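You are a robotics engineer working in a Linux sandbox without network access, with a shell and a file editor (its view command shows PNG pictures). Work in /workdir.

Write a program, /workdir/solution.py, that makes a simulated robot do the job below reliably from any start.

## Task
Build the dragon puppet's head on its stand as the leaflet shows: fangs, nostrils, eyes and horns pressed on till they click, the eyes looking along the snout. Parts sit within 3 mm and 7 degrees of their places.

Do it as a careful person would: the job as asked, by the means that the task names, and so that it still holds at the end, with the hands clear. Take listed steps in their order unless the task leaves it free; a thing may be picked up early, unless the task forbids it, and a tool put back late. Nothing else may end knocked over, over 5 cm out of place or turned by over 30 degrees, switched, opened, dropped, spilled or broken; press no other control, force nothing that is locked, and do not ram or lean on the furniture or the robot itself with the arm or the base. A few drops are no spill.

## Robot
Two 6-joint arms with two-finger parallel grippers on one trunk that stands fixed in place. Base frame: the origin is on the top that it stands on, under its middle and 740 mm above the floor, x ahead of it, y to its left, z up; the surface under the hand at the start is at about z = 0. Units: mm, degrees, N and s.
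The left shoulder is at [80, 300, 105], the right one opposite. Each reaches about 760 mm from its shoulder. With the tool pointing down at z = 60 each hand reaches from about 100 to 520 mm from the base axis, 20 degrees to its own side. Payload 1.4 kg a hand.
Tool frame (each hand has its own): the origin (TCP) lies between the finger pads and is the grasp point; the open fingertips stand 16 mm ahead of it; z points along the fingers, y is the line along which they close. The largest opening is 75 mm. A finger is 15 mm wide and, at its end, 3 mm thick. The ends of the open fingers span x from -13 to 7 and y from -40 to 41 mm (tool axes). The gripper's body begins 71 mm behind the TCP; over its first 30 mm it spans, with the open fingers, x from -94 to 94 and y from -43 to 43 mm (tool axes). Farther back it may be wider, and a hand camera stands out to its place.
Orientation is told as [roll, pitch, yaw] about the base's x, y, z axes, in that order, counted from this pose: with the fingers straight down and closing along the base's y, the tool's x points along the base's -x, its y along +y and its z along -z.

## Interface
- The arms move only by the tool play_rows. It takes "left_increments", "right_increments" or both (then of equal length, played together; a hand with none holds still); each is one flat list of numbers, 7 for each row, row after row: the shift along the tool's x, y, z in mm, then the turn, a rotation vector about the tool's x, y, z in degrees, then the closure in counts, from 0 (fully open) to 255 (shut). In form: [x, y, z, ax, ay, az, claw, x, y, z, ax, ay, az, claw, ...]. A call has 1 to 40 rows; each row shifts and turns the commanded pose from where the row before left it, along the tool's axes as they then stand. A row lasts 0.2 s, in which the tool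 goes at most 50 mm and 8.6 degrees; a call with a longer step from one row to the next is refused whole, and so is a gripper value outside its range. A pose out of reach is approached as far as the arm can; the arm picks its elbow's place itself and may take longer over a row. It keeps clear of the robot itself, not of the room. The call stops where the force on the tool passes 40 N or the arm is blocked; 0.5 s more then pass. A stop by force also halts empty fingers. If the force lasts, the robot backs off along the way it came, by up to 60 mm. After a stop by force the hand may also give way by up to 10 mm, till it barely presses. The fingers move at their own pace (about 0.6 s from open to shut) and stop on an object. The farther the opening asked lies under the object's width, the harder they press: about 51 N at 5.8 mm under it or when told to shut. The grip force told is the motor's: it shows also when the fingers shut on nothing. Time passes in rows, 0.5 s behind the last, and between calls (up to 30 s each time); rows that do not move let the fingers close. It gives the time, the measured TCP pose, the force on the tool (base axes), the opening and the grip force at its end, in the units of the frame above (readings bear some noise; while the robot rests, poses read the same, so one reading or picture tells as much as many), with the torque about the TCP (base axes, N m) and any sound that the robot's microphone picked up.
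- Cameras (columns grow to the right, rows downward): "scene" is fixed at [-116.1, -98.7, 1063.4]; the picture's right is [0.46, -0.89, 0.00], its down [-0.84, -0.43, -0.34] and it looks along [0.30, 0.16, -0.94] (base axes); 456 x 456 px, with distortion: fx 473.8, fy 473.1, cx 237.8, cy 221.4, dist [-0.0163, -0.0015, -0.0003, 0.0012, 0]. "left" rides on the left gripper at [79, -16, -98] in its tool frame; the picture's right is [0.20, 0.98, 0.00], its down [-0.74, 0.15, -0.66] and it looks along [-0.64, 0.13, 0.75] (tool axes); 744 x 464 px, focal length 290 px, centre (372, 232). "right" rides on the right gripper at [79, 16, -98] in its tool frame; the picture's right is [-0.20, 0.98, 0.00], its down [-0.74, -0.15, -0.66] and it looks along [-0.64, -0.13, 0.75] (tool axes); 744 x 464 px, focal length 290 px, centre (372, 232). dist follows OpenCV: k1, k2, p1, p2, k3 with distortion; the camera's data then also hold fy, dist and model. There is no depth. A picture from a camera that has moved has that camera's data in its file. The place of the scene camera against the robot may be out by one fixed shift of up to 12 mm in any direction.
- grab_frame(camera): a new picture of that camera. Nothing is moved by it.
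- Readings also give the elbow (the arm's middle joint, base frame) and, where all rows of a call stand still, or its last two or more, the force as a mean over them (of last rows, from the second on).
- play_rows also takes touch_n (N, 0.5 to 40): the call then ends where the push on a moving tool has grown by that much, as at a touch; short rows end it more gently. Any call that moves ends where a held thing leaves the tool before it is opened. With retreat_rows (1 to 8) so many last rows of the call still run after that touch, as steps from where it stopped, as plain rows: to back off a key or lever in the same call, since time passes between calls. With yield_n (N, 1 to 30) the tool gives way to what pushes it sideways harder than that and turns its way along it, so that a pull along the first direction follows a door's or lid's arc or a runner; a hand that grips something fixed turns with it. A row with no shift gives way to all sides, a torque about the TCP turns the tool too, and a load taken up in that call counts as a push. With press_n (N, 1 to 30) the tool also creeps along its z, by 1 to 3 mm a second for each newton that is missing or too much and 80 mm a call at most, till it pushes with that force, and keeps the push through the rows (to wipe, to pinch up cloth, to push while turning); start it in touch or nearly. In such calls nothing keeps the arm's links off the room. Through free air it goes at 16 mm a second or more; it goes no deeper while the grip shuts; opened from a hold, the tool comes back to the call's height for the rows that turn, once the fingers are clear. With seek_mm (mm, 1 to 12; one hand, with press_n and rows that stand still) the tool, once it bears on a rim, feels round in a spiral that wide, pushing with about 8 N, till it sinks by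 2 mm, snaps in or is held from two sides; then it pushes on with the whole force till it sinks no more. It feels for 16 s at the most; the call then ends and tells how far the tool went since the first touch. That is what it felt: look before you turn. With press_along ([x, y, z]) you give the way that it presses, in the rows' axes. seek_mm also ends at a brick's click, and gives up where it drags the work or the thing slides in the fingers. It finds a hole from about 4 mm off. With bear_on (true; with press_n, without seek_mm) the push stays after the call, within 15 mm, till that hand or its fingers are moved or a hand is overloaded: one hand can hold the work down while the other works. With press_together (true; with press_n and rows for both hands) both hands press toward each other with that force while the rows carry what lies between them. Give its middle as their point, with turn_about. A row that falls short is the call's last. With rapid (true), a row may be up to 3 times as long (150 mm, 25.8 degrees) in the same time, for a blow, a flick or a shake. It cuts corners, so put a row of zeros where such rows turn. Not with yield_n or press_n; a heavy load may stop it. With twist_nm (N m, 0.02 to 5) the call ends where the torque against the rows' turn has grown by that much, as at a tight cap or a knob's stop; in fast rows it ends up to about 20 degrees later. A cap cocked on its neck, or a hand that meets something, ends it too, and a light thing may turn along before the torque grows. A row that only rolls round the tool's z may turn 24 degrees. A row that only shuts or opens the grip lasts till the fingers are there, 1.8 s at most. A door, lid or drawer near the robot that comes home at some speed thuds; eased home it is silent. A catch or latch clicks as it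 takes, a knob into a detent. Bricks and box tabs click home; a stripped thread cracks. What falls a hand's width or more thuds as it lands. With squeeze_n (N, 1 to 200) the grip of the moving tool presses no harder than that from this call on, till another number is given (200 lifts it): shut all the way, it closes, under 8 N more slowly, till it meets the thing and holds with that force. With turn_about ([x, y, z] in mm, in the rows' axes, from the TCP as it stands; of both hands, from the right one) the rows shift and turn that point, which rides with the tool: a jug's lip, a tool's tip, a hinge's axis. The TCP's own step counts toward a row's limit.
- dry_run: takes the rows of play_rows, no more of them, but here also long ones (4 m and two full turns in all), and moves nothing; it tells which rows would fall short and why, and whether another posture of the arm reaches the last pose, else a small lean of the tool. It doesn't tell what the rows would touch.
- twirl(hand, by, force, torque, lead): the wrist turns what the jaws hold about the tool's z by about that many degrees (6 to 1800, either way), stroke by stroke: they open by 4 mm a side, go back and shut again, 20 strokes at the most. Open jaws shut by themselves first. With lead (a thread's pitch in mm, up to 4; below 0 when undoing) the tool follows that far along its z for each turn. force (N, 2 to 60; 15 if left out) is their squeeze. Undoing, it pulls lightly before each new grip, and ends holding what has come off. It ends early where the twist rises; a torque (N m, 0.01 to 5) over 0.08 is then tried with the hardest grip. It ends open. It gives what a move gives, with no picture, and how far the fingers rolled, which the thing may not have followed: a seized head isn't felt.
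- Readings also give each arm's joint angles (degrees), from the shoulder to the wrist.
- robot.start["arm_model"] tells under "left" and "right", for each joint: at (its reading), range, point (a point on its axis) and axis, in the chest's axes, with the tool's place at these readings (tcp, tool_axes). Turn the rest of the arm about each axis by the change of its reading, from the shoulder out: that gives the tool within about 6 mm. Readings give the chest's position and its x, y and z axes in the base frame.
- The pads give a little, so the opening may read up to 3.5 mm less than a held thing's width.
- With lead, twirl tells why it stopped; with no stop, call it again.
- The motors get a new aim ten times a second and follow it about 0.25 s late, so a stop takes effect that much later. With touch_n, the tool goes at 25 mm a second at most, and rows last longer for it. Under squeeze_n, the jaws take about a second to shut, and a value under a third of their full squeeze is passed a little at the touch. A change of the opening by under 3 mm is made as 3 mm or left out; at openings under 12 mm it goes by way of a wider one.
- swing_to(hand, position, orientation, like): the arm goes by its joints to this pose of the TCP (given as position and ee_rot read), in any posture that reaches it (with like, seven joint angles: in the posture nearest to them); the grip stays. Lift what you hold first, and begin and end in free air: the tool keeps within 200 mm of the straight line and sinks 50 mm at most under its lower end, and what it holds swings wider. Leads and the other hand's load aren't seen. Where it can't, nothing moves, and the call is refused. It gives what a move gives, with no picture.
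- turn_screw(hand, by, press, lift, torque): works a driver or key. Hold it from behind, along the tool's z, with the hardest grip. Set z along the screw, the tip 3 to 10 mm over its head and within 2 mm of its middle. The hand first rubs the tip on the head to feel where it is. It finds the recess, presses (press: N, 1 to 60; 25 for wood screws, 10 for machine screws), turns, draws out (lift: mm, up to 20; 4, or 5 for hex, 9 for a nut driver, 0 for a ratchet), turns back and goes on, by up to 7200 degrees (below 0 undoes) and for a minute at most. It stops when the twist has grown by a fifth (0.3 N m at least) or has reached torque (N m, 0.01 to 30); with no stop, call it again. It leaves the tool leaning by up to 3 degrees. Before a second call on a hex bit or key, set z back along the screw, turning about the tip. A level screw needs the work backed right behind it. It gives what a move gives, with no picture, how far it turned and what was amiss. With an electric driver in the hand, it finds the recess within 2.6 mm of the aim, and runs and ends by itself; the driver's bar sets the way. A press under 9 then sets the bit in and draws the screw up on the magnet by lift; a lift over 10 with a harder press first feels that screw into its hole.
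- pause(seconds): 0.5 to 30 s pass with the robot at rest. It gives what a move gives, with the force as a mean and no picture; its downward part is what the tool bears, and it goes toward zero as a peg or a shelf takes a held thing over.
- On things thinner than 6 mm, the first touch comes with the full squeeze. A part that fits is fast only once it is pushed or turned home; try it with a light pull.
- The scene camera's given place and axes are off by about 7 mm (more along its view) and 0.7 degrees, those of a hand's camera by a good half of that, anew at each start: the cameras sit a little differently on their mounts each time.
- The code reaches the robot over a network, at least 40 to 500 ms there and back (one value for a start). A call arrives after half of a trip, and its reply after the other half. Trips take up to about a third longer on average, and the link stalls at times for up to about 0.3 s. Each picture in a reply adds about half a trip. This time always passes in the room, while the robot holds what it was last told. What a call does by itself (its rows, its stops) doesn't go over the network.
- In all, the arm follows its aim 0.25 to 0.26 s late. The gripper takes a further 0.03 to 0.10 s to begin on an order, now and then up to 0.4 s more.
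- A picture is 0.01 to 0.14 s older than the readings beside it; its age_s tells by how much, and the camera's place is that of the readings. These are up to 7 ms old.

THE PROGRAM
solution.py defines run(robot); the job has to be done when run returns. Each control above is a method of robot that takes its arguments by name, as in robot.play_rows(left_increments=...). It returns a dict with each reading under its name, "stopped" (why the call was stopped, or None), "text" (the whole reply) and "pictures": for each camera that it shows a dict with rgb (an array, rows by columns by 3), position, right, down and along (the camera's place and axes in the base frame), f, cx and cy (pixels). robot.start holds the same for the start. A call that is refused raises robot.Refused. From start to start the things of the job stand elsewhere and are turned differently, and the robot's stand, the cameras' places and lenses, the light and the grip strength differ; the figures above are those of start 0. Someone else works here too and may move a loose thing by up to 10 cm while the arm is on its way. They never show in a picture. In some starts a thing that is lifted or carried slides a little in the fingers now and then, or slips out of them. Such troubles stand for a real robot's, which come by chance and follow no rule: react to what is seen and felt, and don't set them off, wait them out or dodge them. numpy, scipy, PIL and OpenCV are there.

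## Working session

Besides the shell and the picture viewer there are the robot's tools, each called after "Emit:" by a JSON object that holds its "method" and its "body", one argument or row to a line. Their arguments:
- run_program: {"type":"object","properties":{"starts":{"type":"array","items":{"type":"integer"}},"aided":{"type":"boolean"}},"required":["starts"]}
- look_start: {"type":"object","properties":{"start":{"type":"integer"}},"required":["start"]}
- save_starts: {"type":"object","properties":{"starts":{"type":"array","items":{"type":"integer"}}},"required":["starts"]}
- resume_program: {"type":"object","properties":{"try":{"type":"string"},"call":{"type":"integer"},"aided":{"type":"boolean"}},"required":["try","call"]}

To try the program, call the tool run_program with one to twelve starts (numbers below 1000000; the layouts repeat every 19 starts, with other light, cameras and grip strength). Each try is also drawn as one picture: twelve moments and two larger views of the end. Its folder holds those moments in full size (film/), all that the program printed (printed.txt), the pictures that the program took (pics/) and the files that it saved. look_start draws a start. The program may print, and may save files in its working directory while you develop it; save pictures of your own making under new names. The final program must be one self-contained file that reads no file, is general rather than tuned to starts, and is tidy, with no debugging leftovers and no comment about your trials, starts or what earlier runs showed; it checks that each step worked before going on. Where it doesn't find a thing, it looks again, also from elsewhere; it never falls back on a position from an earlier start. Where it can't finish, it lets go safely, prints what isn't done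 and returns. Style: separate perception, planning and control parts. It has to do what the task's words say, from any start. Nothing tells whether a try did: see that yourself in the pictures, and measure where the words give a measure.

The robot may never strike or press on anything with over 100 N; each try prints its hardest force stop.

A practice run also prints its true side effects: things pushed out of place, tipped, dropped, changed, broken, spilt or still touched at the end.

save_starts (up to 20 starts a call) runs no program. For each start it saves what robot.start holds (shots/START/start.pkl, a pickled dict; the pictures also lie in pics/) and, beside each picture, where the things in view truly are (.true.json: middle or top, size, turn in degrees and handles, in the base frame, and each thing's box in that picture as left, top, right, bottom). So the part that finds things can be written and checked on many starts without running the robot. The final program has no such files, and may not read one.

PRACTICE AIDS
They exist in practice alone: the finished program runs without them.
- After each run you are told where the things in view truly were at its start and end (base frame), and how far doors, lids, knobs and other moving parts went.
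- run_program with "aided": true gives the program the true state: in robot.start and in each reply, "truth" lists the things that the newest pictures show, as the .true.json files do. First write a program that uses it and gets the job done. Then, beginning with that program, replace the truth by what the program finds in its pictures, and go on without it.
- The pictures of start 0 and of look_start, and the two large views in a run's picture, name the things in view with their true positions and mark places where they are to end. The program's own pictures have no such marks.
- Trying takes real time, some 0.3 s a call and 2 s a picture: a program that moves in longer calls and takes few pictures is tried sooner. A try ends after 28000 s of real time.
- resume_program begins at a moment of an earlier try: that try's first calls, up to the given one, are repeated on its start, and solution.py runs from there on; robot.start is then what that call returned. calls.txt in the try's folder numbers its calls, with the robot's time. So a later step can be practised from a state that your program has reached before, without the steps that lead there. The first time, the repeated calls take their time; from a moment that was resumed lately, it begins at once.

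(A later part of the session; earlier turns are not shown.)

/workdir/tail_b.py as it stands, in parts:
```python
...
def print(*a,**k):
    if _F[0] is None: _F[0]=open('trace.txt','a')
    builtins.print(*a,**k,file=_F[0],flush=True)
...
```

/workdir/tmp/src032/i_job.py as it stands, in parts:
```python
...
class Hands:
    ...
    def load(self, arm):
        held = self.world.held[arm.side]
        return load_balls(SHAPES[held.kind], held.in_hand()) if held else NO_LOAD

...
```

```bash
cd /workdir && sed -n '165,407p' src/d_fitting.py
```

```text
class View:
    """A picture with its camera's frame and the bodies that were there when it was taken."""

    def __init__(self, image, focal, middle, frame, bodies=(), tool=None):
        self.image, self.focal, self.middle = image, focal, np.asarray(middle, float)
        self.frame, self.bodies, self.tool = frame, list(bodies), tool
        self.size, self.focus = np.array(image.shape[1::-1]), None

    def eye(self):
        return self.frame.pose()[:3, 3]

    def project(self, points, camera=None):
        """Pixels and depths of points."""
        camera = self.frame.pose() if camera is None else camera
        local = (np.asarray(points, float) - camera[:3, 3]) @ camera[:3, :3]
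        return self.focal * local[..., :2] / np.maximum(local[..., 2:], 1.0) + self.middle, local[..., 2]

    def interest(self, points):
        """How much (0 to 1) each point matters: if the view has a focus, those near it matter most."""
        return 1.0 if self.focus is None else 0.1 + 0.9 / (1 + (norm(points - self.focus) / 35) ** 4)

    def frames(self, pixels, depth, border=4):
        return (depth > 15) & (pixels >= border).all(-1) & (pixels < self.size - 1 - border).all(-1)

    def colours(self, pixels):
        shape = pixels.shape[:-1]
        if not pixels.size:
            return np.zeros(shape + (3,), np.float32)
        maps = pixels.reshape(-1, shape[-1], 2).astype(np.float32)
        return cv2.remap(self.image, maps, None, cv2.INTER_LINEAR, borderMode=cv2.BORDER_REPLICATE).reshape(shape + (3,))


def hidden(eye, points, placed, skip=None, owners=None):
    """Which points cannot be seen from eye; placed lists (shape, pose). A point's own hull is passed over."""
    out = np.zeros(len(points), bool)
    lengths = norm(points - eye)
    rays = (points - eye) / lengths[:, None]

    def near(centre, radius):
        along = np.clip(rays @ (centre - eye), 0, lengths)
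        return norm(eye + rays * along[:, None] - centre) < radius

    for index, (shape, frame) in enumerate(placed):
        close = near(apply(frame, shape.centre), shape.radius) & ~out
        if not close.any():
            continue
        back = inverse(frame)
        local, local_eye = apply(back, points), apply(back, eye)
        for number, hull in enumerate(shape.hulls):
            test = close & ~out
            if len(shape.hulls) > 1:
                test &= near(apply(frame, hull.centre), hull.radius)
            if index == skip:
                test &= owners != number
            if test.any():
                out[test] = hull.blocks(local_eye, local[test])
    return out


def spread_over(lengths, step, most):
    """Evenly spread places on pieces of these lengths laid end to end: on which piece each is, and how far along it."""
    ends = np.cumsum(np.r_[0, lengths])
    step = max(step, ends[-1] / most)
    along = np.arange(step / 2, ends[-1], step)
    piece = np.searchsorted(ends, along) - 1
    return piece, (along - ends[piece]) / lengths[piece]


class Outline:
    """Points on the visible outline of a body in a view, and the picture's edges next to them."""

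    def __init__(self, view, body, placed, spacing=3.0, most=260):
        self.view, self.body = view, body
        camera, frame = view.frame.pose(), body.pose()
        eye = apply(inverse(frame), camera[:3, 3])
        features = body.shape.hulls + body.shape.marks
        pieces = [feature.outline(eye) + (number,) for number, feature in enumerate(features) if feature.paint]
        start, end, inside = (np.vstack([piece[k] for piece in pieces]) for k in range(3))
        owner = np.concatenate([np.full(len(piece[0]), piece[3]) for piece in pieces])
        sight = (start + end) / 2 - eye
        lengths = view.focal * norm(np.cross(end - start, sight)) / np.maximum((sight * sight).sum(1), 100.0)
        edge, share = spread_over(lengths, spacing / 2, 8 * most)
        local = start[edge] + (end - start)[edge] * share[:, None]
        points = apply(frame, local)
        pixels, depth = view.project(points, camera)
        keep = np.unique(spread_over(view.frames(pixels, depth) * view.interest(points), 2.0, most)[0])
        start, end, inside, owner = (each[edge[keep]] for each in (start, end, inside, owner))
        local, points, pixels, depth = local[keep], points[keep], pixels[keep], depth[keep]
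        outward = unit(np.cross(end - start, local - eye))
        outward = (outward * np.where(((local - inside) * outward).sum(1) < 0, -1, 1)[:, None]) @ frame[:3, :3].T
        lifted = points + 1.2 * unit(camera[:3, 3] - points)
        aside = outward * (1.6 * depth / view.focal * (owner < len(body.shape.hulls)))[:, None]
        own = next((k for k, (shape, other) in enumerate(placed) if shape is body.shape and np.array_equal(other, frame)), None)
        shown = ~hidden(camera[:3, 3], np.vstack([lifted + aside, lifted - aside]), placed, own, np.tile(owner, 2)).reshape(2, -1).any(0)
        self.local, self.pixels = local[shown], pixels[shown]
        self.normals = unit((outward[shown] @ camera[:3, :3])[:, :2])
        self.paints = np.array([feature.paint or "" for feature in features])[owner[shown]]
        self.offsets, self.trust = np.zeros((2, shown.sum()))

    def search(self, width):
        """Finds, across the outline, the likeliest edge that has the body's paint on its inner side."""
        if not len(self.local):
            return self
        grain = 0.5 if width < 7 else 1.0
        steps = np.arange(-math.ceil(width) - 3, math.ceil(width) + 3.01, grain)
        lines = self.pixels[:, None] + self.normals[:, None] * steps[:, None]
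        along = (self.normals @ [[0, 1], [-1, 0]])[:, None] * 0.8
        colour = sum(self.view.colours(lines + k * along) for k in (-1, 0, 1)) / 3
        one, two = int(1 / grain), int(2 / grain)
        change = np.zeros_like(colour)
        change[:, one:-one] = colour[:, 2 * one:] - colour[:, :-2 * one]
        grey = change.mean(-1, keepdims=True)
        strength = np.sqrt(0.7 * grey[..., 0] ** 2 + ((change - grey) ** 2).sum(-1))
        tints, like = tint(colour), np.zeros(strength.shape)
        for paint in set(self.paints):
            like[self.paints == paint] = likeness(tints[self.paints == paint], paint)
        core, outer = slice(two, -two), like[:, 2 * two:].copy()
        # In the shade, white takes on the tint of the table.
        like[self.paints == "white"] += 0.35 * likeness(tints[self.paints == "white"], "shaded")
        inner = np.minimum(np.maximum(like[:, :-2 * two], like[:, two - one:-two - one] * 0.5), 1)
        contrast = strength[:, core] / (colour[:, core].mean(-1) + 40)
        peak = ((strength[:, core] >= strength[:, two - 1:-two - 1])
                & (strength[:, core] > strength[:, two + 1:len(steps) - two + 1]))
        quality = peak * inner * (1 - 0.6 * outer) * contrast ** 2 / (contrast ** 2 + 0.1 ** 2)
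        best = (quality * np.exp(-0.5 * (steps[core] / (0.7 * width)) ** 2)).argmax(1)
        rows = np.arange(len(best))
        low, mid, high = (strength[rows, best + two + k * one] for k in (-1, 0, 1))
        self.offsets = steps[best + two] + np.clip(0.5 * (low - high) / np.minimum(low - 2 * mid + high, -1e-6), -0.6, 0.6)
        self.trust = np.where(quality[rows, best] > 0.12, quality[rows, best], 0)
        self.targets = self.pixels + self.normals * self.offsets[:, None]
        return self

    def misfit(self):
        """How far the outline lies beyond the edges (pixels), and how that grows as the body moves."""
        camera = self.view.frame.pose()
        points = apply(self.body.pose(), self.local)
        pixels, depth = self.view.project(points, camera)
        flat = (pixels - self.view.middle) / self.view.focal
        pull = np.c_[self.normals, -(self.normals * flat).sum(1)] * (self.view.focal / np.maximum(depth, 1))[:, None]
        pull = pull @ camera[:3, :3].T
        return ((pixels - self.targets) * self.normals).sum(1), np.c_[np.cross(points, pull), pull]

    def agreeing(self, within=1.2):
        return (self.trust > 0) & (np.abs(self.offsets) < within)


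def outlines(view, bodies, width, **options):
    """The searched outlines of those bodies that show in the view. The ground hides only what lies deep in it."""
    placed = [(body.shape, shifted(body.pose(), -2.5 * Z * (body.kind in ("table", "mat")))) for body in view.bodies]
    camera, out = view.frame.pose(), []
    for body in bodies:
        if body not in view.bodies:
            continue
        local = apply(inverse(camera), body.centre())
        if (np.abs(local[:2]) - 1.6 * body.shape.radius < local[2] * view.size / view.focal * 0.55).all():
            outline = Outline(view, body, placed, **options)
            if len(outline.local):
                out.append(outline.search(width))
    return out


class Equations:
    """Normal equations of a least-squares step in some unknowns."""

    def __init__(self, unknowns):
        self.unknowns = list({id(unknown): unknown for unknown in unknowns}.values())
        ends = np.cumsum([0] + [len(unknown.value) for unknown in self.unknowns])
        self.slots = {id(u): slice(a, b) for u, a, b in zip(self.unknowns, ends, ends[1:])}
        self.matrix, self.gradient = np.zeros((ends[-1], ends[-1])), np.zeros(ends[-1])
        for unknown in self.unknowns:
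            slot = self.slots[id(unknown)]
            self.matrix[slot, slot] = unknown.weight
            self.gradient[slot] = unknown.weight @ (unknown.value - unknown.expected)

    def motion(self, frame):
        out = np.zeros((6, len(self.gradient)))
        for unknown, rate in frame.rates():
            if id(unknown) in self.slots:
                out[:, self.slots[id(unknown)]] += rate
        return out

    def add(self, misfit, rows, weights, motion):
        used = np.nonzero(np.abs(motion).max(0) > 1e-9)[0]
        motion, weighted = motion[:, used], rows.T * weights
        self.matrix[np.ix_(used, used)] += motion.T @ (weighted @ rows) @ motion
        self.gradient[used] += motion.T @ (weighted @ misfit)

    def solve(self):
        covariance = np.linalg.inv(self.matrix)
        step = -covariance @ self.gradient
        for unknown in self.unknowns:
            slot = self.slots[id(unknown)]
            unknown.value = unknown.value + step[slot]
            unknown.covariance = covariance[slot, slot]


def edge_weights(outline, misfit, scale):
    """Weights of an outline's edges. Their errors are alike, so many count for less than their number."""
    weights = outline.trust / (1 + (misfit / scale) ** 2) ** 2
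    return weights / (0.35 ** 2 + 0.1 * scale ** 2) / (1 + weights.sum() / 60)


def adjust(views, bodies, unknowns, widths=(6, 4, 2.5, 2), **options):
    """Moves the unknowns till the outlines of the bodies lie on the edges of the views."""
    found = []
    for width in widths:
        found = [outline for view in views for outline in outlines(view, bodies, width, **options)]
        for scale in (width, 0.6 * width, 0.4 * width):
            equations = Equations(unknowns)
            cameras = {id(view): equations.motion(view.frame) for view in views}
            for outline in found:
                misfit, rows = outline.misfit()
                motion = equations.motion(outline.body.frame) - cameras[id(outline.view)]
                equations.add(misfit, rows, edge_weights(outline, misfit, scale), motion)
            equations.solve()
    for outline in found:
        outline.offsets = -outline.misfit()[0]
    return found


def best_start(views, bodies, error, starts, widths=(10, 6, 4, 2.5)):
    """Fits an error from several starts. Another than the first is believed only if it is clearly better."""
    believed, options = error.expected, []
    for start in starts:
        error.expected = error.value = believed + start
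        found = adjust(views, bodies, [error], widths, most=150)
        options.append((sum((o.trust * o.agreeing() - 0.15).sum() for o in found), error.value))
    support, value = max(options, key=lambda option: option[0])
    if support > 1.3 * max(options[0][0], 0) + 6:
        error.expected = error.value = value
    else:
        error.expected, error.value = believed, options[0][1]


def gone(found, view, body):
    """Whether a view that should show a body shows nothing of it."""
    own = [outline for outline in found if outline.view is view and outline.body is body]
    return sum(len(outline.trust) for outline in own) > 15 and agreement(own) < 0.04


def agreement(found):
    """The share of the outlines that lies on edges of the right paint."""
    return sum((o.trust * o.agreeing()).sum() for o in found) / (2 + sum(len(o.trust) for o in found))
```

```bash
cd /workdir && cat > tmp/h2.py <<'E'
import sys; from lg import *
kind=sys.argv[1]
for s in sys.argv[2:]:
    log,first=load(s); out=[]; prev=None
    def T(r,k):
        t=r.get('truth') or []; t=t['things'] if isinstance(t,dict) else t
        return [x for x in t if k in x['name']]
    last=None; sk=None
    for i,(name,k,r) in enumerate(log,first+1):
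        f=[x for x in T(r,kind) if x['centre'][2]>120]; sk=(T(r,'skull') or [sk])[0]
        if not f: continue
        f=f[0]; cur=f"{f['centre'][1]-sk['centre'][1]+111:.0f},{f['centre'][2]-168:.0f}t{f['tilt']}"
        if name=='play_rows' and k.get('squeeze_n')==2 and last:
            side='left' if 'left_increments' in k else 'right'; inc=k[side+'_increments']
            out.append(f"{'|' if inc[6]>250 else ''}{'['+str(i)+'] '+last+'>' if inc[6]>250 else '>'}{cur}")
        last=cur
    print(s[4:],*out)
E
PYTHONPATH=.:$PYTHONPATH python3 tmp/h2.py frill 032_start{1,2,7,15,3,6,9,11,14,18,21}; sed -n 1,195p src/h_control.py
```

```text
start1 |[1320] 0,0t0>0,0t0 >1,0t2
start2 |[1504] 0,0t0>0,0t0 >2,0t5 |[1543] 1,0t1>1,0t1 >0,0t0
start7 |[1395] 1,0t0>1,1t0 >0,0t1
start15 |[1541] 1,1t0>1,2t0 >-1,0t3 |[1558] -1,0t0>-1,0t0 >-1,0t1
start3 |[1429] 1,0t1>0,2t1 >1,0t0
start6 |[1573] 0,0t1>0,1t1 >-2,0t5 |[1606] -2,0t4>-2,2t4 >-2,0t5 |[1628] -2,1t4>-2,0t4 >-2,0t5
start9 |[1356] 1,0t1>0,1t1 >0,0t0
start11 |[1466] 0,3t1>0,4t1 >0,0t0
start14 |[1381] 0,1t0>1,1t0 >1,0t1
start18 |[1289] 1,0t0>0,0t0 >0,0t0
start21 |[1729] 1,0t0>1,1t0 >-1,0t2


# ======================================================================
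# Control
# ======================================================================

STICTION = np.array([0.07, 0.13, 0.13, 0.1, 0.1, 0.1])


class Rig:
    """The robot, with the newest readings of both arms and the number of clicks that it has heard."""

    def __init__(self, robot):
        self.robot, self.clicks = robot, 0
        self.arms = {side: Arm(self, side, robot.start) for side in SIDES}

    def ask(self, control, **arguments):
        try:
            return getattr(self.robot, control)(**arguments)
        except self.robot.Refused as refusal:
            raise Trouble(f"{control} was refused: {refusal}") from refusal

    def call(self, control, **arguments):
        reply = self.ask(control, **arguments)
        for arm in self.arms.values():
            arm.read(reply)
        self.clicks += "snap" in str(reply.get("heard"))
        return reply

    def picture(self, camera):
        return self.ask("grab_frame", camera=camera)["pictures"][camera]


class Friction:
    """How far each joint stays behind its aim: by a droop and, against the way that it moves, by stiction."""

    def __init__(self):
        self.state = np.c_[np.zeros(6), STICTION]
        self.covariance = np.tile(np.diag([0.6, 0.04]) ** 2, (6, 1, 1))

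    def lag(self, ways):
        return self.state[:, 0] + ways * self.state[:, 1]

    def doubt(self, spread):
        self.covariance += np.diag([spread, 0.01]) ** 2

    def learn(self, ways, lags):
        rows = np.c_[np.abs(ways), ways]
        spread = (self.covariance * rows[:, None]).sum(-1)
        gain = spread / ((rows * spread).sum(1) + (STICTION * 0.8) ** 2)[:, None]
        self.state += gain * (lags - self.lag(ways))[:, None]
        self.state = np.clip(self.state, [-2.5, 0.02], [2.5, 0.8])
        self.covariance -= gain[:, :, None] * spread[:, None]


def ways_of(steps, least):
    return np.sign(steps) * (np.abs(steps) > least)


class Arm:
    """One arm, driven by its joint angles. aim is where the motors were last told to go."""

    def __init__(self, rig, side, start):
        self.rig, self.side = rig, side
        self.turned_at, self.headings, self.claw = read_joints(start, side), np.zeros(6), 0.0
        self.idle_forces = collections.deque([5.0] * 3, 41)
        self.read(start)
        self.start_afresh()

    def start_afresh(self):
        self.aim, self.friction = self.joints.copy(), Friction()

    def read(self, reply):
        self.opening, self.force = reply[self.side + "_opening"], np.array(reply[self.side + "_contact_force"])
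        self.joints = read_joints(reply, self.side)
        step = self.joints - self.turned_at
        moved = np.abs(step) > 0.07
        self.headings = np.where(moved, np.clip(self.headings + step / 0.12, -1, 1), self.headings)
        self.turned_at = np.where(moved, self.joints, self.turned_at)

    def strain(self):
        """By how much (N) the force on the tool passes what the joints' friction explains."""
        return norm(self.force) - 2.8 - 1.5 * np.median(self.idle_forces)

    def short_of(self, joints):
        """How far (mm, degrees) the tool is from where other joint angles would put it."""
        return np.array(gap(*forward(self.side, np.array([self.joints, joints]))[0]))

    def increments(self, aims):
        """The argument with the rows that take the arm's aim through some more."""
        tools = forward(self.side, np.vstack([self.aim, aims]))[0]
        steps = np.linalg.inv(tools[:-1]) @ tools[1:]
        rows = np.c_[steps[:, :3, 3], turn_vector(steps), np.full(len(steps), self.claw)]
        return {self.side + "_increments": rows.ravel().tolist()}

    def may_go(self, joints):
        """Whether the robot would let the arm go straight to a posture."""
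        return "fall short" not in self.rig.ask("dry_run", **self.increments(joints + self.friction.lag(0.0)))["text"]

    def play(self, aims, rest=0, **options):
        """Sends one row for each aim, then rows at rest. A stop leaves the aim about where the arm is."""
        aims = np.clip(np.vstack([aims] + [aims[-1]] * rest), JOINT_LOW - [0, 0, 12, 0, 6, 0], JOINT_HIGH + [0, 0, 0, 0, 6, 0])
        for first in range(0, len(aims), 40):
            sent = np.vstack([self.aim, aims[first:first + 40]])
            reply = self.rig.call("play_rows", **self.increments(sent[1:]), **options)
            self.aim = sent[-1]
            if reply["stopped"]:
                for arm in self.rig.arms.values():
                    if arm is self or arm.side in reply["stopped"]:
                        arm.start_afresh()
                raise Blocked(f"the {self.side} arm was stopped: {reply['stopped']}")
            if "out of reach" in reply["text"]:
                self.cut_short(sent, reply["text"])
                raise OutOfReach(f"a pose is out of the {self.side} arm's reach")

    def cut_short(self, sent, text):
        """Finds the aim anew after a row has fallen short. If the arm pushes, the aim still lies beyond it."""
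        told = re.search(r"out of reach.*?row (\d+).*?short by ([\d.]+) mm", text)
        if not told or self.strain() < 0:
            return self.start_afresh()
        before, meant = row = sent[int(told[1]) - 1:][:2]
        self.aim = meant + (before - meant) * min(float(told[2]) / (gap(*forward(self.side, row)[0])[0] + 1e-6), 1)

    def paced(self, start, end, step, easing=0.0):
        """Aims from start to end, at most step (mm) apart and closer near the ends."""
        fine = between(start, end, 2.0)
        tools = forward(self.side, fine)[0]
        relative = np.linalg.inv(tools[:-1]) @ tools[1:]
        length = np.max([norm(relative[:, :3, 3]), norm(turn_vector(relative)) * 5.5,
                         stretch(fine[:-1], fine[1:]) * 0.6], 0) + 1e-9
        along = np.cumsum(length) - length / 2
        pace = np.minimum(step, 4 + easing * np.minimum(along, along[-1] - along)) if easing else step
        clock = np.r_[0, np.cumsum(length / pace)]
        shares = np.interp(np.linspace(0, clock[-1], math.ceil(clock[-1]) + 1)[1:], clock, np.linspace(0, 1, len(fine)))
        return start + (end - start) * shares[:, None]

    def arrive(self, path, ways, doubt):
        """Ends a move through free air: learns how the joints lag, or backs off if the arm has met something."""
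        self.idle_forces.append(norm(self.force))
        if self.strain() > (1.5 if self.short_of(path[-1])[0] > 3.5 else 5.0):
            trail = np.vstack([between(a, b, 6.0) for a, b in zip(path, path[1:])])
            back = trail[max(np.argmin(stretch(trail, self.joints)) - 4, 0)]
            self.play(self.paced(self.aim, back + self.friction.lag(0.0), 10.0), rest=2)
            raise Blocked(f"the {self.side} arm has met something")
        self.friction.doubt(doubt)
        if self.strain() < 0:
            self.friction.learn(ways, self.aim - self.joints)
            # Short rows that the robot cuts to keep clear of itself go untold, and leave the true aim behind.
            if (self.short_of(self.aim) > [10.5, 1.6]).any():
                self.start_afresh()

    def follow(self, path, step=42.0):
        """Goes along the corners of a path of the joints and comes to rest."""
        ways = ways_of(np.diff(path, axis=0), 0.4)
        corners = [self.aim] + [joints + self.friction.lag(way) for joints, way in zip(path[1:], ways)]
        self.play(np.vstack([self.paced(a, b, step, 0.7) for a, b in zip(corners, corners[1:])]), rest=2)
        self.headings = np.where(ways[-1] != 0, ways[-1], self.headings)
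        self.arrive(path, ways[-1], 0.3)

    def glide(self, path, free=True):
        """Goes through closely spaced postures, making up for friction. Unless it is free, it may touch things."""
        start = anchor = self.joints
        ways, aims = np.zeros(6), []
        for joints in path:
            moving = np.abs(joints - anchor) > 0.03
            ways, anchor = np.where(moving, np.sign(joints - anchor), ways), np.where(moving, joints, anchor)
            aims.append(joints + self.friction.lag(ways))
        self.play(np.vstack([self.paced(self.aim, aims[0], 10.0), *aims[1:]]), rest=3)
        if free:
            self.arrive([start, *path], ways, 0.04 + 0.002 * stretch(start, path[-1]))

    def settle(self, joints, within):
        """Corrects till the tool is within so many mm of where these joints put it."""
        for _ in range(3):
            now, goal = forward(self.side, np.array([self.joints, joints]))[0]
            if self.strain() > 0 or norm((goal - now)[:3, 3] * [1, 1, 0.5]) < within and gap(now, goal)[1] < 0.3 + within:
                return
            self.glide(between(self.joints, joints, 3.0)[1:])
        if self.strain() < 0 and (self.short_of(joints) > [4.5, 2.0]).any():
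            self.start_afresh()
            raise OutOfReach(f"the {self.side} arm is held back")

    def push(self, joints, beyond):
        """Aims beyond a posture, so that the soft joints push. Its rows are long enough to be told of if they are cut."""
        self.play(self.paced(self.aim, joints + beyond + self.friction.lag(np.tanh(beyond / 0.3)), 11.0), rest=2)

    def relax(self, joints):
        self.push(joints, np.zeros(6))

    def holds(self, width):
        return max(width - 4.5, 1.0) < self.opening < width + 2.0

    def grip(self, opening, squeeze=200):
        self.claw = float(np.clip(255 * (1 - opening / FULL_OPENING), 0, 255))
        self.play(self.aim[None], rest=2, squeeze_n=squeeze)
```

```bash
cd /workdir && cat src/g_grasping.py
```

```text
# ======================================================================
# Planning: grips and ways to carry a part
# ======================================================================

STANDOFF = 28.0
HOVER, APPROACH = 2.5, 13.0
PUSH = 30.0
HOLD_DOWN = 14.0
NUDGE = 32.0
GOOD_ENOUGH, STOPOVER, HANDOVER = 4.5, 2.0, 4.0
HAND_CORNERS = np.array([(104, 0, -93), (104, 0, -126), (-60, 0, -38)] + [(x, y, -66) for x in (-97, -45, 7) for y in (-46, 46)])
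SHUT_TIP = block(-4.5, 6.8, -2.7, 2.7, FINGERTIP, FINGERTIP)
FINGER_END = np.array([(x, y, z) for y in (0, 2.8) for x, z in ((6.8, FINGERTIP), (1, FINGERTIP), (-4.5, FINGERTIP))]
                      + [(x, y, z) for x, y, z in ((6.8, 4, 7), (-12, 4, 7), (6.8, 5.6, -2), (-20, 5.6, -2))])

# Grips: the tool's pose in the part's axes, the part's width, how far to open round it, and what speaks against it.
Grips = collections.namedtuple("Grips", "tools widths openings costs")
# One carry: the arm, its grip, the part's pose before and after, its cost, whether it ends at
# the "seat", on the "ground" or in the other "hand", and the grip that the other hand then takes.
Carry = collections.namedtuple("Carry", "side grip start goal cost to onward", defaults=[None])


def chosen(grips, index):
    return Grips(*(field[index] for field in grips))


def joined(*several):
    return Grips(*map(np.concatenate, zip(*several)))


def spread_out(frames, points):
    """The same points in each of several frames."""
    return points @ frames[:, :3, :3].transpose(0, 2, 1) + frames[:, None, :3, 3]


def pad_margin(x, z):
    """How far points (tool axes) lie within the face of a finger."""
    return np.min([FINGERTIP - 0.7 - z, 6.6 - x, (x + 5 + 0.9 * (13.7 - z)) * 0.74, z + 16], 0)


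def grips_in(kind, zone, count):
    """Random grips in a zone of a kind that lie well on the pads and leave the rest of the part alone."""
    across = zone.across * RANDOM.choice([-1, 1], (count, 1))
    # Cubing draws a share of the directions toward the part's own axes.
    along = unit(np.cross(across, RANDOM.normal(size=(count, 3)) ** RANDOM.choice([1, 1, 3], (count, 1)) + 1e-6))
    axes = np.stack([np.cross(across, along), across, along], -1)
    on_pad = np.c_[RANDOM.uniform(-5, 3, count), np.zeros(count), np.minimum(RANDOM.uniform(2, 14, count), 13)]
    tools = poses(axes, RANDOM.choice(zone.points, count) - (axes @ on_pad[..., None])[..., 0])
    # Fingers that reach below the part's shoulder would meet its seat first, so most are lifted clear of that.
    lowest = (tools[:, 2, :3] @ (FINGER_END * [1, 0, 1]).T).min(1) + tools[:, 2, 3]
    lift = np.maximum(SHOULDERS.get(kind, -np.inf) + RANDOM.uniform(1.3, 3.0, count) - lowest, 0)
    tools[:, 2, 3] += np.where((lift < 7) & (RANDOM.random(count) < 0.8), lift, 0)
    local = (zone.points - tools[:, None, :3, 3]) @ axes
    cover = np.clip(pad_margin(local[..., 0], local[..., 2]) / 2.0, 0, 1).sum(1) / zone.enough
    spare = RANDOM.choice([5.5, 9.0, 14.0], count)
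    grips = Grips(tools, np.full(count, zone.width), np.minimum(zone.width + spare, FULL_OPENING),
                  zone.drawback + 5 * (1 - np.minimum(cover, 1)) + 0.4 * (spare < 10) + 1.2 * (spare < 7))
    grips = chosen(grips, cover > 0.5)
    hand = spread_out(grips.tools, hand_balls("left", zone.width + 1.5)[:, :3])
    near = norm(hand - SHAPES[kind].centre) < SHAPES[kind].radius
    clash = np.zeros(near.shape, bool)
    clash[near] = SHAPES[kind].contains(hand[near], 0.2)
    return chosen(grips, ~clash.any(1))


@functools.cache
def grips_on(kind):
    count = 3000 if kind in SPUN else 9000 if kind == "eye" else 5000
    grips = joined(*(grips_in(kind, zone, count) for zone in ZONES[kind]))
    if kind == "eye":
        spins = poses(turns_about(Z, RANDOM.uniform(0, 360, len(grips.tools))), np.zeros(3))
        grips = grips._replace(tools=spins @ grips.tools)
    return grips


def alike_poses(kind, frame, step=12):
    """All poses that leave a part as it is at this one."""
    if kind not in SPUN:
        return frame @ np.array(sameness(kind))
    towards = Z if abs(frame[2, 2]) < 0.95 else X
    return pose(frames_along(frame[:3, 2], towards), frame[:3, 3]) @ poses(turns_about(Z, np.arange(0, 360, step)), np.zeros(3))


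def pushing_aims(chain, point, force):
    """How far beyond its joints an arm has to aim to push with a force at a point."""
    return joint_torques(chain, point, force) / STIFFNESS


def leverage(chain, place):
    """How far (degrees a newton) the wrist has to aim beyond itself to press a part home."""
    return norm(pushing_aims(chain, place[..., :3, 3], -place[..., :3, 2])[..., 3:])


class Station:
    """Places at which a hand may be on a part. It comes with open fingers along its z, and carries along lift."""

    def __init__(self, space, places, lift, least=0.2, push=None, surcharge=0.0):
        self.space, self.places, self.lift, self.least, self.push = space, places, lift, least, push
        self.surcharge = surcharge + np.zeros(len(places))

    def rough_costs(self, grips):
        """For each grip and place what speaks against it, going by the joints and the fingertips alone."""
        errors, tools = self.space.errors, self.places[None] @ grips.tools[:, None]
        lowest = (tools[..., 2, :3] @ HAND_CORNERS.T).min(-1) + tools[..., 2, 3]
        rows, columns = np.nonzero((lowest > 3) & (tools[..., 2, 2] < 0.5))
        joints = backward(errors.side, inverse(errors.ground.pose()) @ tools[rows, columns]) - errors.offsets.value
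        good = reachable(joints, 2)
        rows, columns, joints = rows[good], columns[good], joints[good]
        tools = tools[rows, columns]
        cost = 3 * np.exp(-joint_margin(joints) / 4) + self.surcharge[columns] + self.space.wariness(tools)
        room = self.space.distances(spread_out(tools, HAND_CORNERS), 20.0).min(1) - 3
        cost += np.where(room > 0, 2.5 * np.exp(-np.abs(room) / 6), np.inf)
        if self.push is not None:
            beyond = pushing_aims(errors.chain(joints + errors.offsets.value), self.places[columns, :3, 3], self.push)
            cost += 0.05 * norm(beyond[:, 3:]) + 0.2 * np.maximum(0, -joint_margin(joints + beyond))
        for s, widths in itertools.product((1, -1), (grips.widths, grips.openings)):
            live = np.nonzero(np.isfinite(cost))[0]
            ends = (FINGER_END + widths[rows[live], None, None] / 2 * Y) * [1, s, 1]
            room = self.space.distances(spread_out(tools[live], ends), 6.0).min(1)
            cost[live] += np.where(room > self.least, 0.6 * np.exp(-np.maximum(room - self.least, 0)), np.inf)
        costs = np.full((len(grips.tools), len(self.places)), np.inf)
        costs[rows, columns] = cost
        return costs

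    def room_costs(self, grips, columns):
        """What more speaks against each grip at its place once the whole arm and its way are reckoned with."""
        tools = self.places[columns] @ grips.tools
        costs = np.zeros(len(tools))
        for shift, widths in ((0 * Z, grips.openings), (-STANDOFF * tools[:, :3, 2], grips.openings),
                              (-0.4 * STANDOFF * tools[:, :3, 2], grips.openings), (self.lift, grips.widths)):
            for width in np.unique(widths):
                todo = np.nonzero((widths == width) & np.isfinite(costs))[0]
                if len(todo):
                    joints = self.space.errors.joints_for(moved_by(tools, shift)[todo])
                    room = self.space.clearance(joints, width, spare=3.0)
                    drawback = 0.4 * np.exp(-np.maximum(room, 0) / 2) + 1.5 * np.exp((JOINT_LOW[2] - joints[:, 2]) / 6)
                    costs[todo] += np.where((room > self.least) & reachable(joints, 1.5 if self.least > 0 else -1.5), drawback, np.inf)
        return costs


def best_grips(grips, stations, keep=1, rounds=12):
    """The grips that serve best at all the stations, with their whole costs, and for each its place in each."""
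    tables = []
    for station in stations:
        table = station.rough_costs(grips)
        good = np.isfinite(table).any(1)
        grips, tables = chosen(grips, good), [earlier[good] for earlier in tables + [table]]
    sure = [np.full(table.shape, np.inf) for table in tables]
    for number in range(rounds):
        hope = grips.costs + sum(np.minimum(a, b).min(1) for a, b in zip(tables, sure))
        known = grips.costs + sum(table.min(1) for table in sure)
        open_ = np.nonzero(hope < np.sort(np.r_[known, [np.inf] * keep])[keep - 1] - 0.6)[0]
        if not len(open_):
            break
        rows = open_[np.argsort(hope[open_] + 0.4 * number * RANDOM.random(len(open_)))[:200]]
        for station, table, exact in zip(stations, tables, sure):
            columns = (table[rows] + 0.2 * number * RANDOM.random(table[rows].shape)).argmin(1)
            new = table[rows, columns] < exact[rows].min(1)
            at = rows[new], columns[new]
            exact[at] = table[at] + station.room_costs(chosen(grips, at[0]), at[1])
            table[at] = np.inf
    known = grips.costs + sum(table.min(1) for table in sure)
    best = np.argsort(known)[:min(keep, np.isfinite(known).sum())]
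    return chosen(grips._replace(costs=known), best), [table[best].argmin(1) for table in sure]


def plan_poke(space, spots, way, force):
    """A tool pose at which shut fingers can push on one of the spots along a way, and that spot."""
    count = 6000
    axes = frames_along(way + RANDOM.normal(size=(count, 3)) * 0.45, RANDOM.normal(size=(count, 3)))
    corners = SHUT_TIP @ axes.transpose(0, 2, 1)
    touched = RANDOM.choice(spots, count)
    tools = poses(axes, touched - corners.mean(1) - np.ptp(corners @ way, axis=1)[:, None] / 2 * way)
    joints, back = (space.errors.joints_for(moved_by(tools, -way * height)) for height in (6, STANDOFF))
    beyond = pushing_aims(space.errors.chain_at(joints), touched, force * way)
    margin = np.min([joint_margin(each) for each in (joints, back, joints + beyond)], 0)
    costs = np.where((margin > 2) & (axes[:, :, 2] @ way > 0.55), 3 * np.exp(-np.abs(margin) / 5), np.inf)
    costs += 2 * (1 - axes[:, :, 2] @ way) + 0.05 * norm(beyond[:, 3:]) + space.wariness(tools)
    best = np.argsort(costs)[:min(400, np.isfinite(costs).sum())]
    things = Space(space.errors, [body for body in space.bodies if body.kind not in ("arm", "finger")])
    robot = Space(space.errors, [body for body in space.bodies if body.kind in ("arm", "finger")])
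    for postures in (joints[best], back[best]):
        room, apart = things.clearance(postures, 0.0, spare=3.0), robot.clearance(postures, 0.0)
        costs[best] += np.where((room > 2.5) & (apart > 15), 6 * np.exp(-np.abs(apart - 15) / 6), np.inf)
    if not np.isfinite(costs[best]).any():
        raise NoWay("there is no room for a hand to push")
    index = best[costs[best].argmin()]
    return tools[index], touched[index]


def plan_nudge(space, body, ground):
    """A tool pose from which shut fingers can sweep a part into more room, their shift, and its cost."""
    count, centre = 3000, body.centre()
    points, floor = apply(body.pose(), body.shape.balls(2.0, 0.0)[:, :3]), ground(centre[None])[0]
    points = RANDOM.permutation(points)[:300]
    ways = turns_about(Z, np.arange(0, 360, 10)) @ X
    others = Space(None, [other for other in space.bodies if other.kind != "table" and (other.kind != "mat" or not floor)])
    rooms = np.array([others.distances(points + step * ways[:, None]).min(1) for step in (0, 6, 15, NUDGE)])
    strain = np.min([np.abs(norm((centre + NUDGE * ways - arm_base(side))[:, :2]) - 330) for side in SIDES], 0)
    drawbacks = np.where((rooms[1:] > np.minimum(rooms[0] - 0.3, 5)).all(0) & (ground(centre + 1.5 * NUDGE * ways) == floor),
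                         strain / 15 - np.minimum(rooms[-1], 16) / 2, np.inf)
    index = RANDOM.integers(len(ways), size=count)
    ways, heights = ways[index], RANDOM.uniform(floor + 1, points[:, 2].max() - 1.6, count)
    axes = frames_along(RANDOM.normal(size=(count, 3)) * 0.4 - Z, RANDOM.normal(size=(count, 3)))
    tips = SHUT_TIP @ axes.transpose(0, 2, 1)
    in_lane = (points[:, 2] > heights[:, None]) & (np.abs(np.cross(ways, Z) @ (points - centre).T) < 7)
    behind = np.where(in_lane, ways @ (centre - points).T, 0).max(1) + np.ptp(tips @ ways[..., None], axis=1)[:, 0] / 2 + 2.5
    places = (centre - behind[:, None] * ways - tips.mean(1)) * [1, 1, 0] + (heights - tips[..., 2].min(1))[:, None] * Z
    tools = poses(axes, places)
    stages = [space.errors.joints_for(moved_by(tools, shift))
              for shift in (0 * Z, STANDOFF * Z, 0.3 * NUDGE * ways, NUDGE * ways, NUDGE * ways + STANDOFF * Z)]
    costs = drawbacks[index] + 4 * (heights - floor) / (points[:, 2].max() - floor) + 3 * (axes[:, :, 2] * ways).sum(1) ** 2
    costs[~np.all([reachable(joints) for joints in stages], 0) | ~in_lane.any(1)] = np.inf
    costs[space.distances(spread_out(tools, SHUT_TIP), 3.0).min(1) < 0.3] = np.inf
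    best = np.argsort(costs)[:min(300, np.isfinite(costs).sum())]
    for joints in stages:
        best = best[space.clearance(joints[best], 0.0, spare=3.0) > 0.3]
    return [(tools[k], NUDGE * ways[k], costs[k]) for k in best[:1]]


def resting(kind, up, yaw, spot):
    """The pose of a kind that lies on a spot with its direction up pointing up."""
    shape, rotation = SHAPES[kind], turn(yaw * Z) @ turn_onto(up, Z)
    return pose(rotation, spot + (shape.centre @ up - (shape.points @ up).min()) * Z - rotation @ shape.centre)


def askew(kind, rest, tilt):
    """A resting pose tilted by a rotation vector, still touching the ground."""
    shape = SHAPES[kind]
    tilted = turned_about(rest, turn(tilt), apply(rest, shape.centre))
    return shifted(tilted, (apply(rest, shape.points)[:, 2].min() - apply(tilted, shape.points)[:, 2].min()) * Z)


def fallen(kind, frame):
    """The pose that a part comes to rest in when it is let go askew."""
    tilt = angle_between(frame[:3, 2], Z)
    change = min((tilt - angle_between(up, Z) for up, _ in RESTS[kind]), key=abs)
    return askew(kind, frame, change * unit(np.cross(frame[:3, 2], Z))) if kind in TURNED else frame


def between_hands(side, opening, other_tools, other_opening):
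    """About the least gap between one hand and the other at each of some poses in its axes."""
    bodies = hand_bodies(Frame(np.eye(4)), opening) + [fixed("arm", CAMERA_BOX[side], np.eye(4))]
    balls = hand_balls(OTHER[side], other_opening)
    centres = spread_out(other_tools, balls[:, :3])
    gaps = [body.shape.outside(centres - body.pose()[:3, 3]) - (8 if body.kind == "arm" else 0) for body in bodies]
    return (np.min(gaps, 0) - balls[:, 3]).min(1)


def hand_pairs(kind, side, givers, takers):
    """Yields grips in which both hands can be on a part, the best first: the giver's index, the taker, their cost."""
    first, second = (RANDOM.integers(len(grips.costs), size=30000) for grips in (givers, takers))
    same = np.array(sameness(kind)) if kind not in SPUN else alike_poses(kind, np.eye(4))
    takers = chosen(takers, second)._replace(tools=RANDOM.choice(same, len(second)) @ takers.tools[second])
    relative = np.linalg.inv(givers.tools)[first] @ takers.tools
    tips = norm(relative[:, :3, 3] + 8 * relative[:, :3, 2] - 8 * Z)
    costs = givers.costs[first] + takers.costs + np.maximum(relative[:, 2, 2], 0)
    order = np.argsort(costs + RANDOM.random(len(costs)))
    order = order[(relative[order, 2, 2] < 0.55) & (tips[order] > 4)][:3000]
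    for index in order:
        giver, taker = chosen(givers, first[index]), chosen(takers, index)
        coming = relative[index] @ poses(np.eye(3), -np.array([0, 12, STANDOFF])[:, None] * Z)
        going = moved_by(relative[index], np.array([0, 12, STANDOFF])[:, None] * Z)
        if all(between_hands(side, *state).min() > 3 for state in (
                (giver.widths, coming[:1], taker.widths), (giver.widths, coming, taker.openings),
                (giver.openings, going, taker.widths))):
            yield first[index], taker, costs[index]


def meeting_pose(kind, grips, spaces):
    """A pose of a part in the air at which both arms can have their grips on it."""
    count = 5000
    rotations = Rotation.random(count, RANDOM).as_matrix()
    middles = RANDOM.uniform([190, -170, 110], [400, 170, 330], (count, 3))
    parts = poses(rotations, middles - rotations @ SHAPES[kind].centre)
    costs, postures = middles[:, 2] / 150, {}
    for side, grip in grips.items():
        postures[side] = [spaces[side].errors.joints_for(parts @ grip.tools @ pose(None, -back * Z)) for back in (0, 45)]
        margin = np.min([joint_margin(joints) for joints in postures[side]], 0)
        costs += np.where(margin > 3, 3 * np.exp(-np.abs(margin) / 8), np.inf)
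    best = np.argsort(costs)[:min(60, np.isfinite(costs).sum())]
    for side, grip in grips.items():
        load = load_balls(SHAPES[kind], inverse(grip.tools))
        for joints in postures[side]:
            best = best[spaces[side].clearance(joints[best], grip.openings, load) > 20]
    for index in best:
        links = link_bodies(ToolFrame(spaces["left"].errors, postures["left"][0][index], 0.0))
        if Space(spaces["right"].errors, links).clearance(postures["right"][0][index], grips["right"].openings)[0] > 20:
            return parts[index]
    raise NoWay("the hands cannot meet")


class CarryPlanner:
    """Finds how a part gets to its seat: at once, by way of the mat, or from hand to hand."""

    def __init__(self, world, seat, body=None, side=None):
        """It plans for a body that is yet to be gripped, or for what the hand on one side holds."""
        self.world, self.body, self.kind, self.seat = world, body, seat.kind, seat
        self.spaces = {each: world.space(each, without=[body]) for each in SIDES}
        goal = world.seat_pose(seat)
        self.seating = {each: Station(space, alike_poses(self.kind, goal), (seat.depth + APPROACH) * goal[:3, 2],
                                      0.9 if body else -0.3, -0.5 * PUSH * goal[:3, 2]) for each, space in self.spaces.items()}
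        if body:
            self.grips, self.start, self.may_seat = grips_on(self.kind), body.pose(), body.sure
            self.pick_from(alike_poses(self.kind, self.start))
        else:
            held = world.held[side]
            self.grips = Grips(*(np.array([field]) for field in held.grip._replace(tools=inverse(held.in_hand()), costs=0.0)))
            self.start, self.may_seat, self.tries = world.tools[side].pose() @ held.in_hand(), held.tries < 2, held.tries
            self.starts, self.picking = self.start[None], {side: []}

    def pick_from(self, starts):
        self.starts, places = starts, moved_by(starts, self.world.settling(self.body) * Z)
        self.picking = {side: [Station(space, places, 20 * Z)] for side, space in self.spaces.items()}

    def carries(self, side, station, to):
        grips, places = best_grips(self.grips, self.picking[side] + [station])
        return [Carry(side, chosen(grips, 0), self.starts[places[0][0] if self.body else 0], station.places[goal],
                      grips.costs[0], to) for goal in places[-1]]

    def direct(self):
        return [carry for side in self.picking if self.may_seat for carry in self.carries(side, self.seating[side], "seat")]

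    def outlook(self):
        """About what it costs to bring the body to its seat, and which arm will go for it."""
        nearer = min(SIDES, key=lambda side: norm(self.start[:3, 3] - arm_base(side)))
        return min([(carry.cost, carry.side) for carry in self.direct()] + [(20.0, nearer)])

    def stopovers(self):
        """Poses in which the part may be let go, how far askew (0 to 1) each is, and which rest it then comes to."""
        kind, spun, options = self.kind, self.kind in SPUN, []
        ways = RESTS[kind] * ((42 if spun else 120) // len(RESTS[kind]))
        for number, ((up, slant), spot) in enumerate(zip(ways, self.world.free_spots(kind, self.body, len(ways)))):
            for rest in alike_poses(kind, resting(kind, up, RANDOM.uniform(0, 360), spot), 30):
                axis = rest[:3, 1] if spun else turn(RANDOM.uniform(0, 360) * Z) @ X
                if not spun or abs(axis[2]) < 0.55:
                    shares = (0, 0.6, -0.6, 1, -1) if slant and abs(axis[2]) < 0.1 else (0,)
                    options += [(askew(kind, rest, share * slant * axis), abs(share), number) for share in shares]
        return map(np.array, zip(*options))

    def prospects(self):
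        """Stopovers and, for each arm, grips, all with about what it takes from there till the part is seated."""
        places, slants, rests = self.stopovers()
        every, spun = grips_on(self.kind), self.kind in SPUN
        some = chosen(every, RANDOM.permutation(len(every.costs))[:300 if spun else 1200])
        grips, tables, ahead = {}, {}, {}
        for side, space in self.spaces.items():
            finals = best_grips(every, [self.seating[side]], 100 if spun else 400)[0]
            grips[side] = joined(finals, some)
            tables[side] = Station(space, places, 20 * Z).rough_costs(grips[side])
            ahead[side] = np.where(np.arange(len(grips[side].costs)) < len(finals.costs), 0.0, np.inf)
        for _ in range(3):
            from_rest = np.full(rests.max() + 1, np.inf)
            for side, table in tables.items():
                costs = (table + (grips[side].costs + ahead[side])[:, None]).min(0)
                np.minimum.at(from_rest, rests[slants == 0], costs[slants == 0])
            from_place = STOPOVER + slants + from_rest[rests]
            ahead = {side: np.minimum(ahead[side], (table + from_place).min(1)) for side, table in tables.items()}
        grips = {side: each._replace(costs=each.costs + ahead[side]) for side, each in grips.items()}
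        return places, from_place, {side: chosen(each, np.isfinite(each.costs)) for side, each in grips.items()}

    def by_way_of_ground(self, side):
        places, costs, _ = self.prospects
        good = np.isfinite(costs)
        return self.carries(side, Station(self.spaces[side], places[good], 20 * Z, surcharge=costs[good]), "ground") \
            if good.any() else []

    def from_hand_to_hand(self, side):
        givers, starts = best_grips(self.grips, self.picking[side], 250) if self.body else (self.grips, [[0]])
        takers = self.prospects[2][OTHER[side]]
        if not len(givers.costs) or not len(takers.costs):
            return []
        for index, taker, cost in itertools.islice(hand_pairs(self.kind, side, givers, takers), 25):
            giver = chosen(givers, index)
            with contextlib.suppress(NoWay):
                goal = meeting_pose(self.kind, {side: giver, OTHER[side]: taker}, self.spaces)
                return [Carry(side, giver, self.starts[starts[0][index]], goal, HANDOVER + cost, "hand", taker)]
        return []

    def options(self):
        options = self.direct()
        for more, wanted in ((self.by_way_of_ground, GOOD_ENOUGH), (self.from_hand_to_hand, GOOD_ENOUGH + HANDOVER + 2)):
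            if min((carry.cost for carry in options), default=np.inf) > wanted:
                options += [carry._replace(cost=0.8 * carry.cost + 0.6) for side in self.picking for carry in more(side)]
        return options

    def plan(self):
        """The best carry. As a last resort, wide open fingers meet a long part askew and turn it as they close."""
        options = self.options()
        for roll in (10, 20) if self.body and self.kind in ("jaw", "skull") else ():
            if not options:
                self.grips = self.grips._replace(openings=np.minimum(self.grips.widths + 12 + 0.6 * roll, FULL_OPENING))
                self.pick_from(self.start @ [turned_about(np.eye(4), turn(s * roll * X), self.body.shape.centre) for s in (1, -1)])
                options = self.options()
        if not options and not self.body:
            self.may_seat = self.tries < 5
            options = self.direct() or [self.plan_release()]
        if not options:
            raise NoGrip(f"no way to carry the {self.kind}")
        return min(options, key=lambda carry: carry.cost)

    def plan_nudge(self):
        """The arm that best sweeps the body into more room, its tool's pose before that, and the shift."""
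        options = [(side, *nudge) for side, space in self.spaces.items() for nudge in plan_nudge(space, self.body, self.world.ground)]
        if not options or afloat(self.body, self.world.ground) < -5:
            raise Trouble(f"no way to get at the {self.kind}")
        return min(options, key=lambda option: option[-1])[:-1]

    def plan_release(self):
        """A carry that puts the held part down anywhere."""
        (side,), up = self.picking, self.start[2, :3]
        as_held = [resting(self.kind, up, RANDOM.uniform(0, 360), spot) for spot in self.world.free_spots(self.kind, None, 200)]
        for places in (next(self.stopovers()), np.array(as_held)):
            for carry in self.carries(side, Station(self.spaces[side], places, 20 * Z), "ground"):
                return carry
        raise NoWay(f"there is no place to put the {self.kind} down")

    def plan_press(self):
        """A grip in which to set the body right and press it home, such that the other hand can hold the head down."""
        goal = self.world.seat_pose(self.seat)
        options, goals, up = [], alike_poses(self.kind, goal), goal[:3, 2]
        starts = goals @ pose(turn(self.body.spin * Z), self.body.rise * Z)
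        for side, space in self.spaces.items():
            stations = [Station(space, goals, 0 * Z, 0.9, -3 * PUSH * up)] + [Station(space, starts, 0 * Z)] * bool(self.body.spin)
            grips, (places, *_) = best_grips(self.grips, stations, 4)
            options += [Carry(side, chosen(grips, k), starts[place], goals[place], grips.costs[k], "seat")
                        for k, place in enumerate(places)]
        for carry in sorted(options, key=lambda carry: carry.cost + RANDOM.random()):
            if self.can_hold_down(carry):
                return carry
        raise Trouble(f"no way to press the {self.kind}")

    def can_hold_down(self, carry):
        spots, errors = self.world.holding_spots(self.seat), self.spaces[carry.side].errors
        if not len(spots) or not self.seat.clicks:
            return True
        arm = arm_bodies(ToolFrame(errors, errors.joints_for(carry.goal @ carry.grip.tools), 0.0), carry.grip.widths)
        space = self.spaces[OTHER[carry.side]]
        with contextlib.suppress(NoWay):
            return plan_poke(Space(space.errors, space.bodies + arm), apply(self.world.base(self.seat).pose(), spots), -Z, HOLD_DOWN)
```

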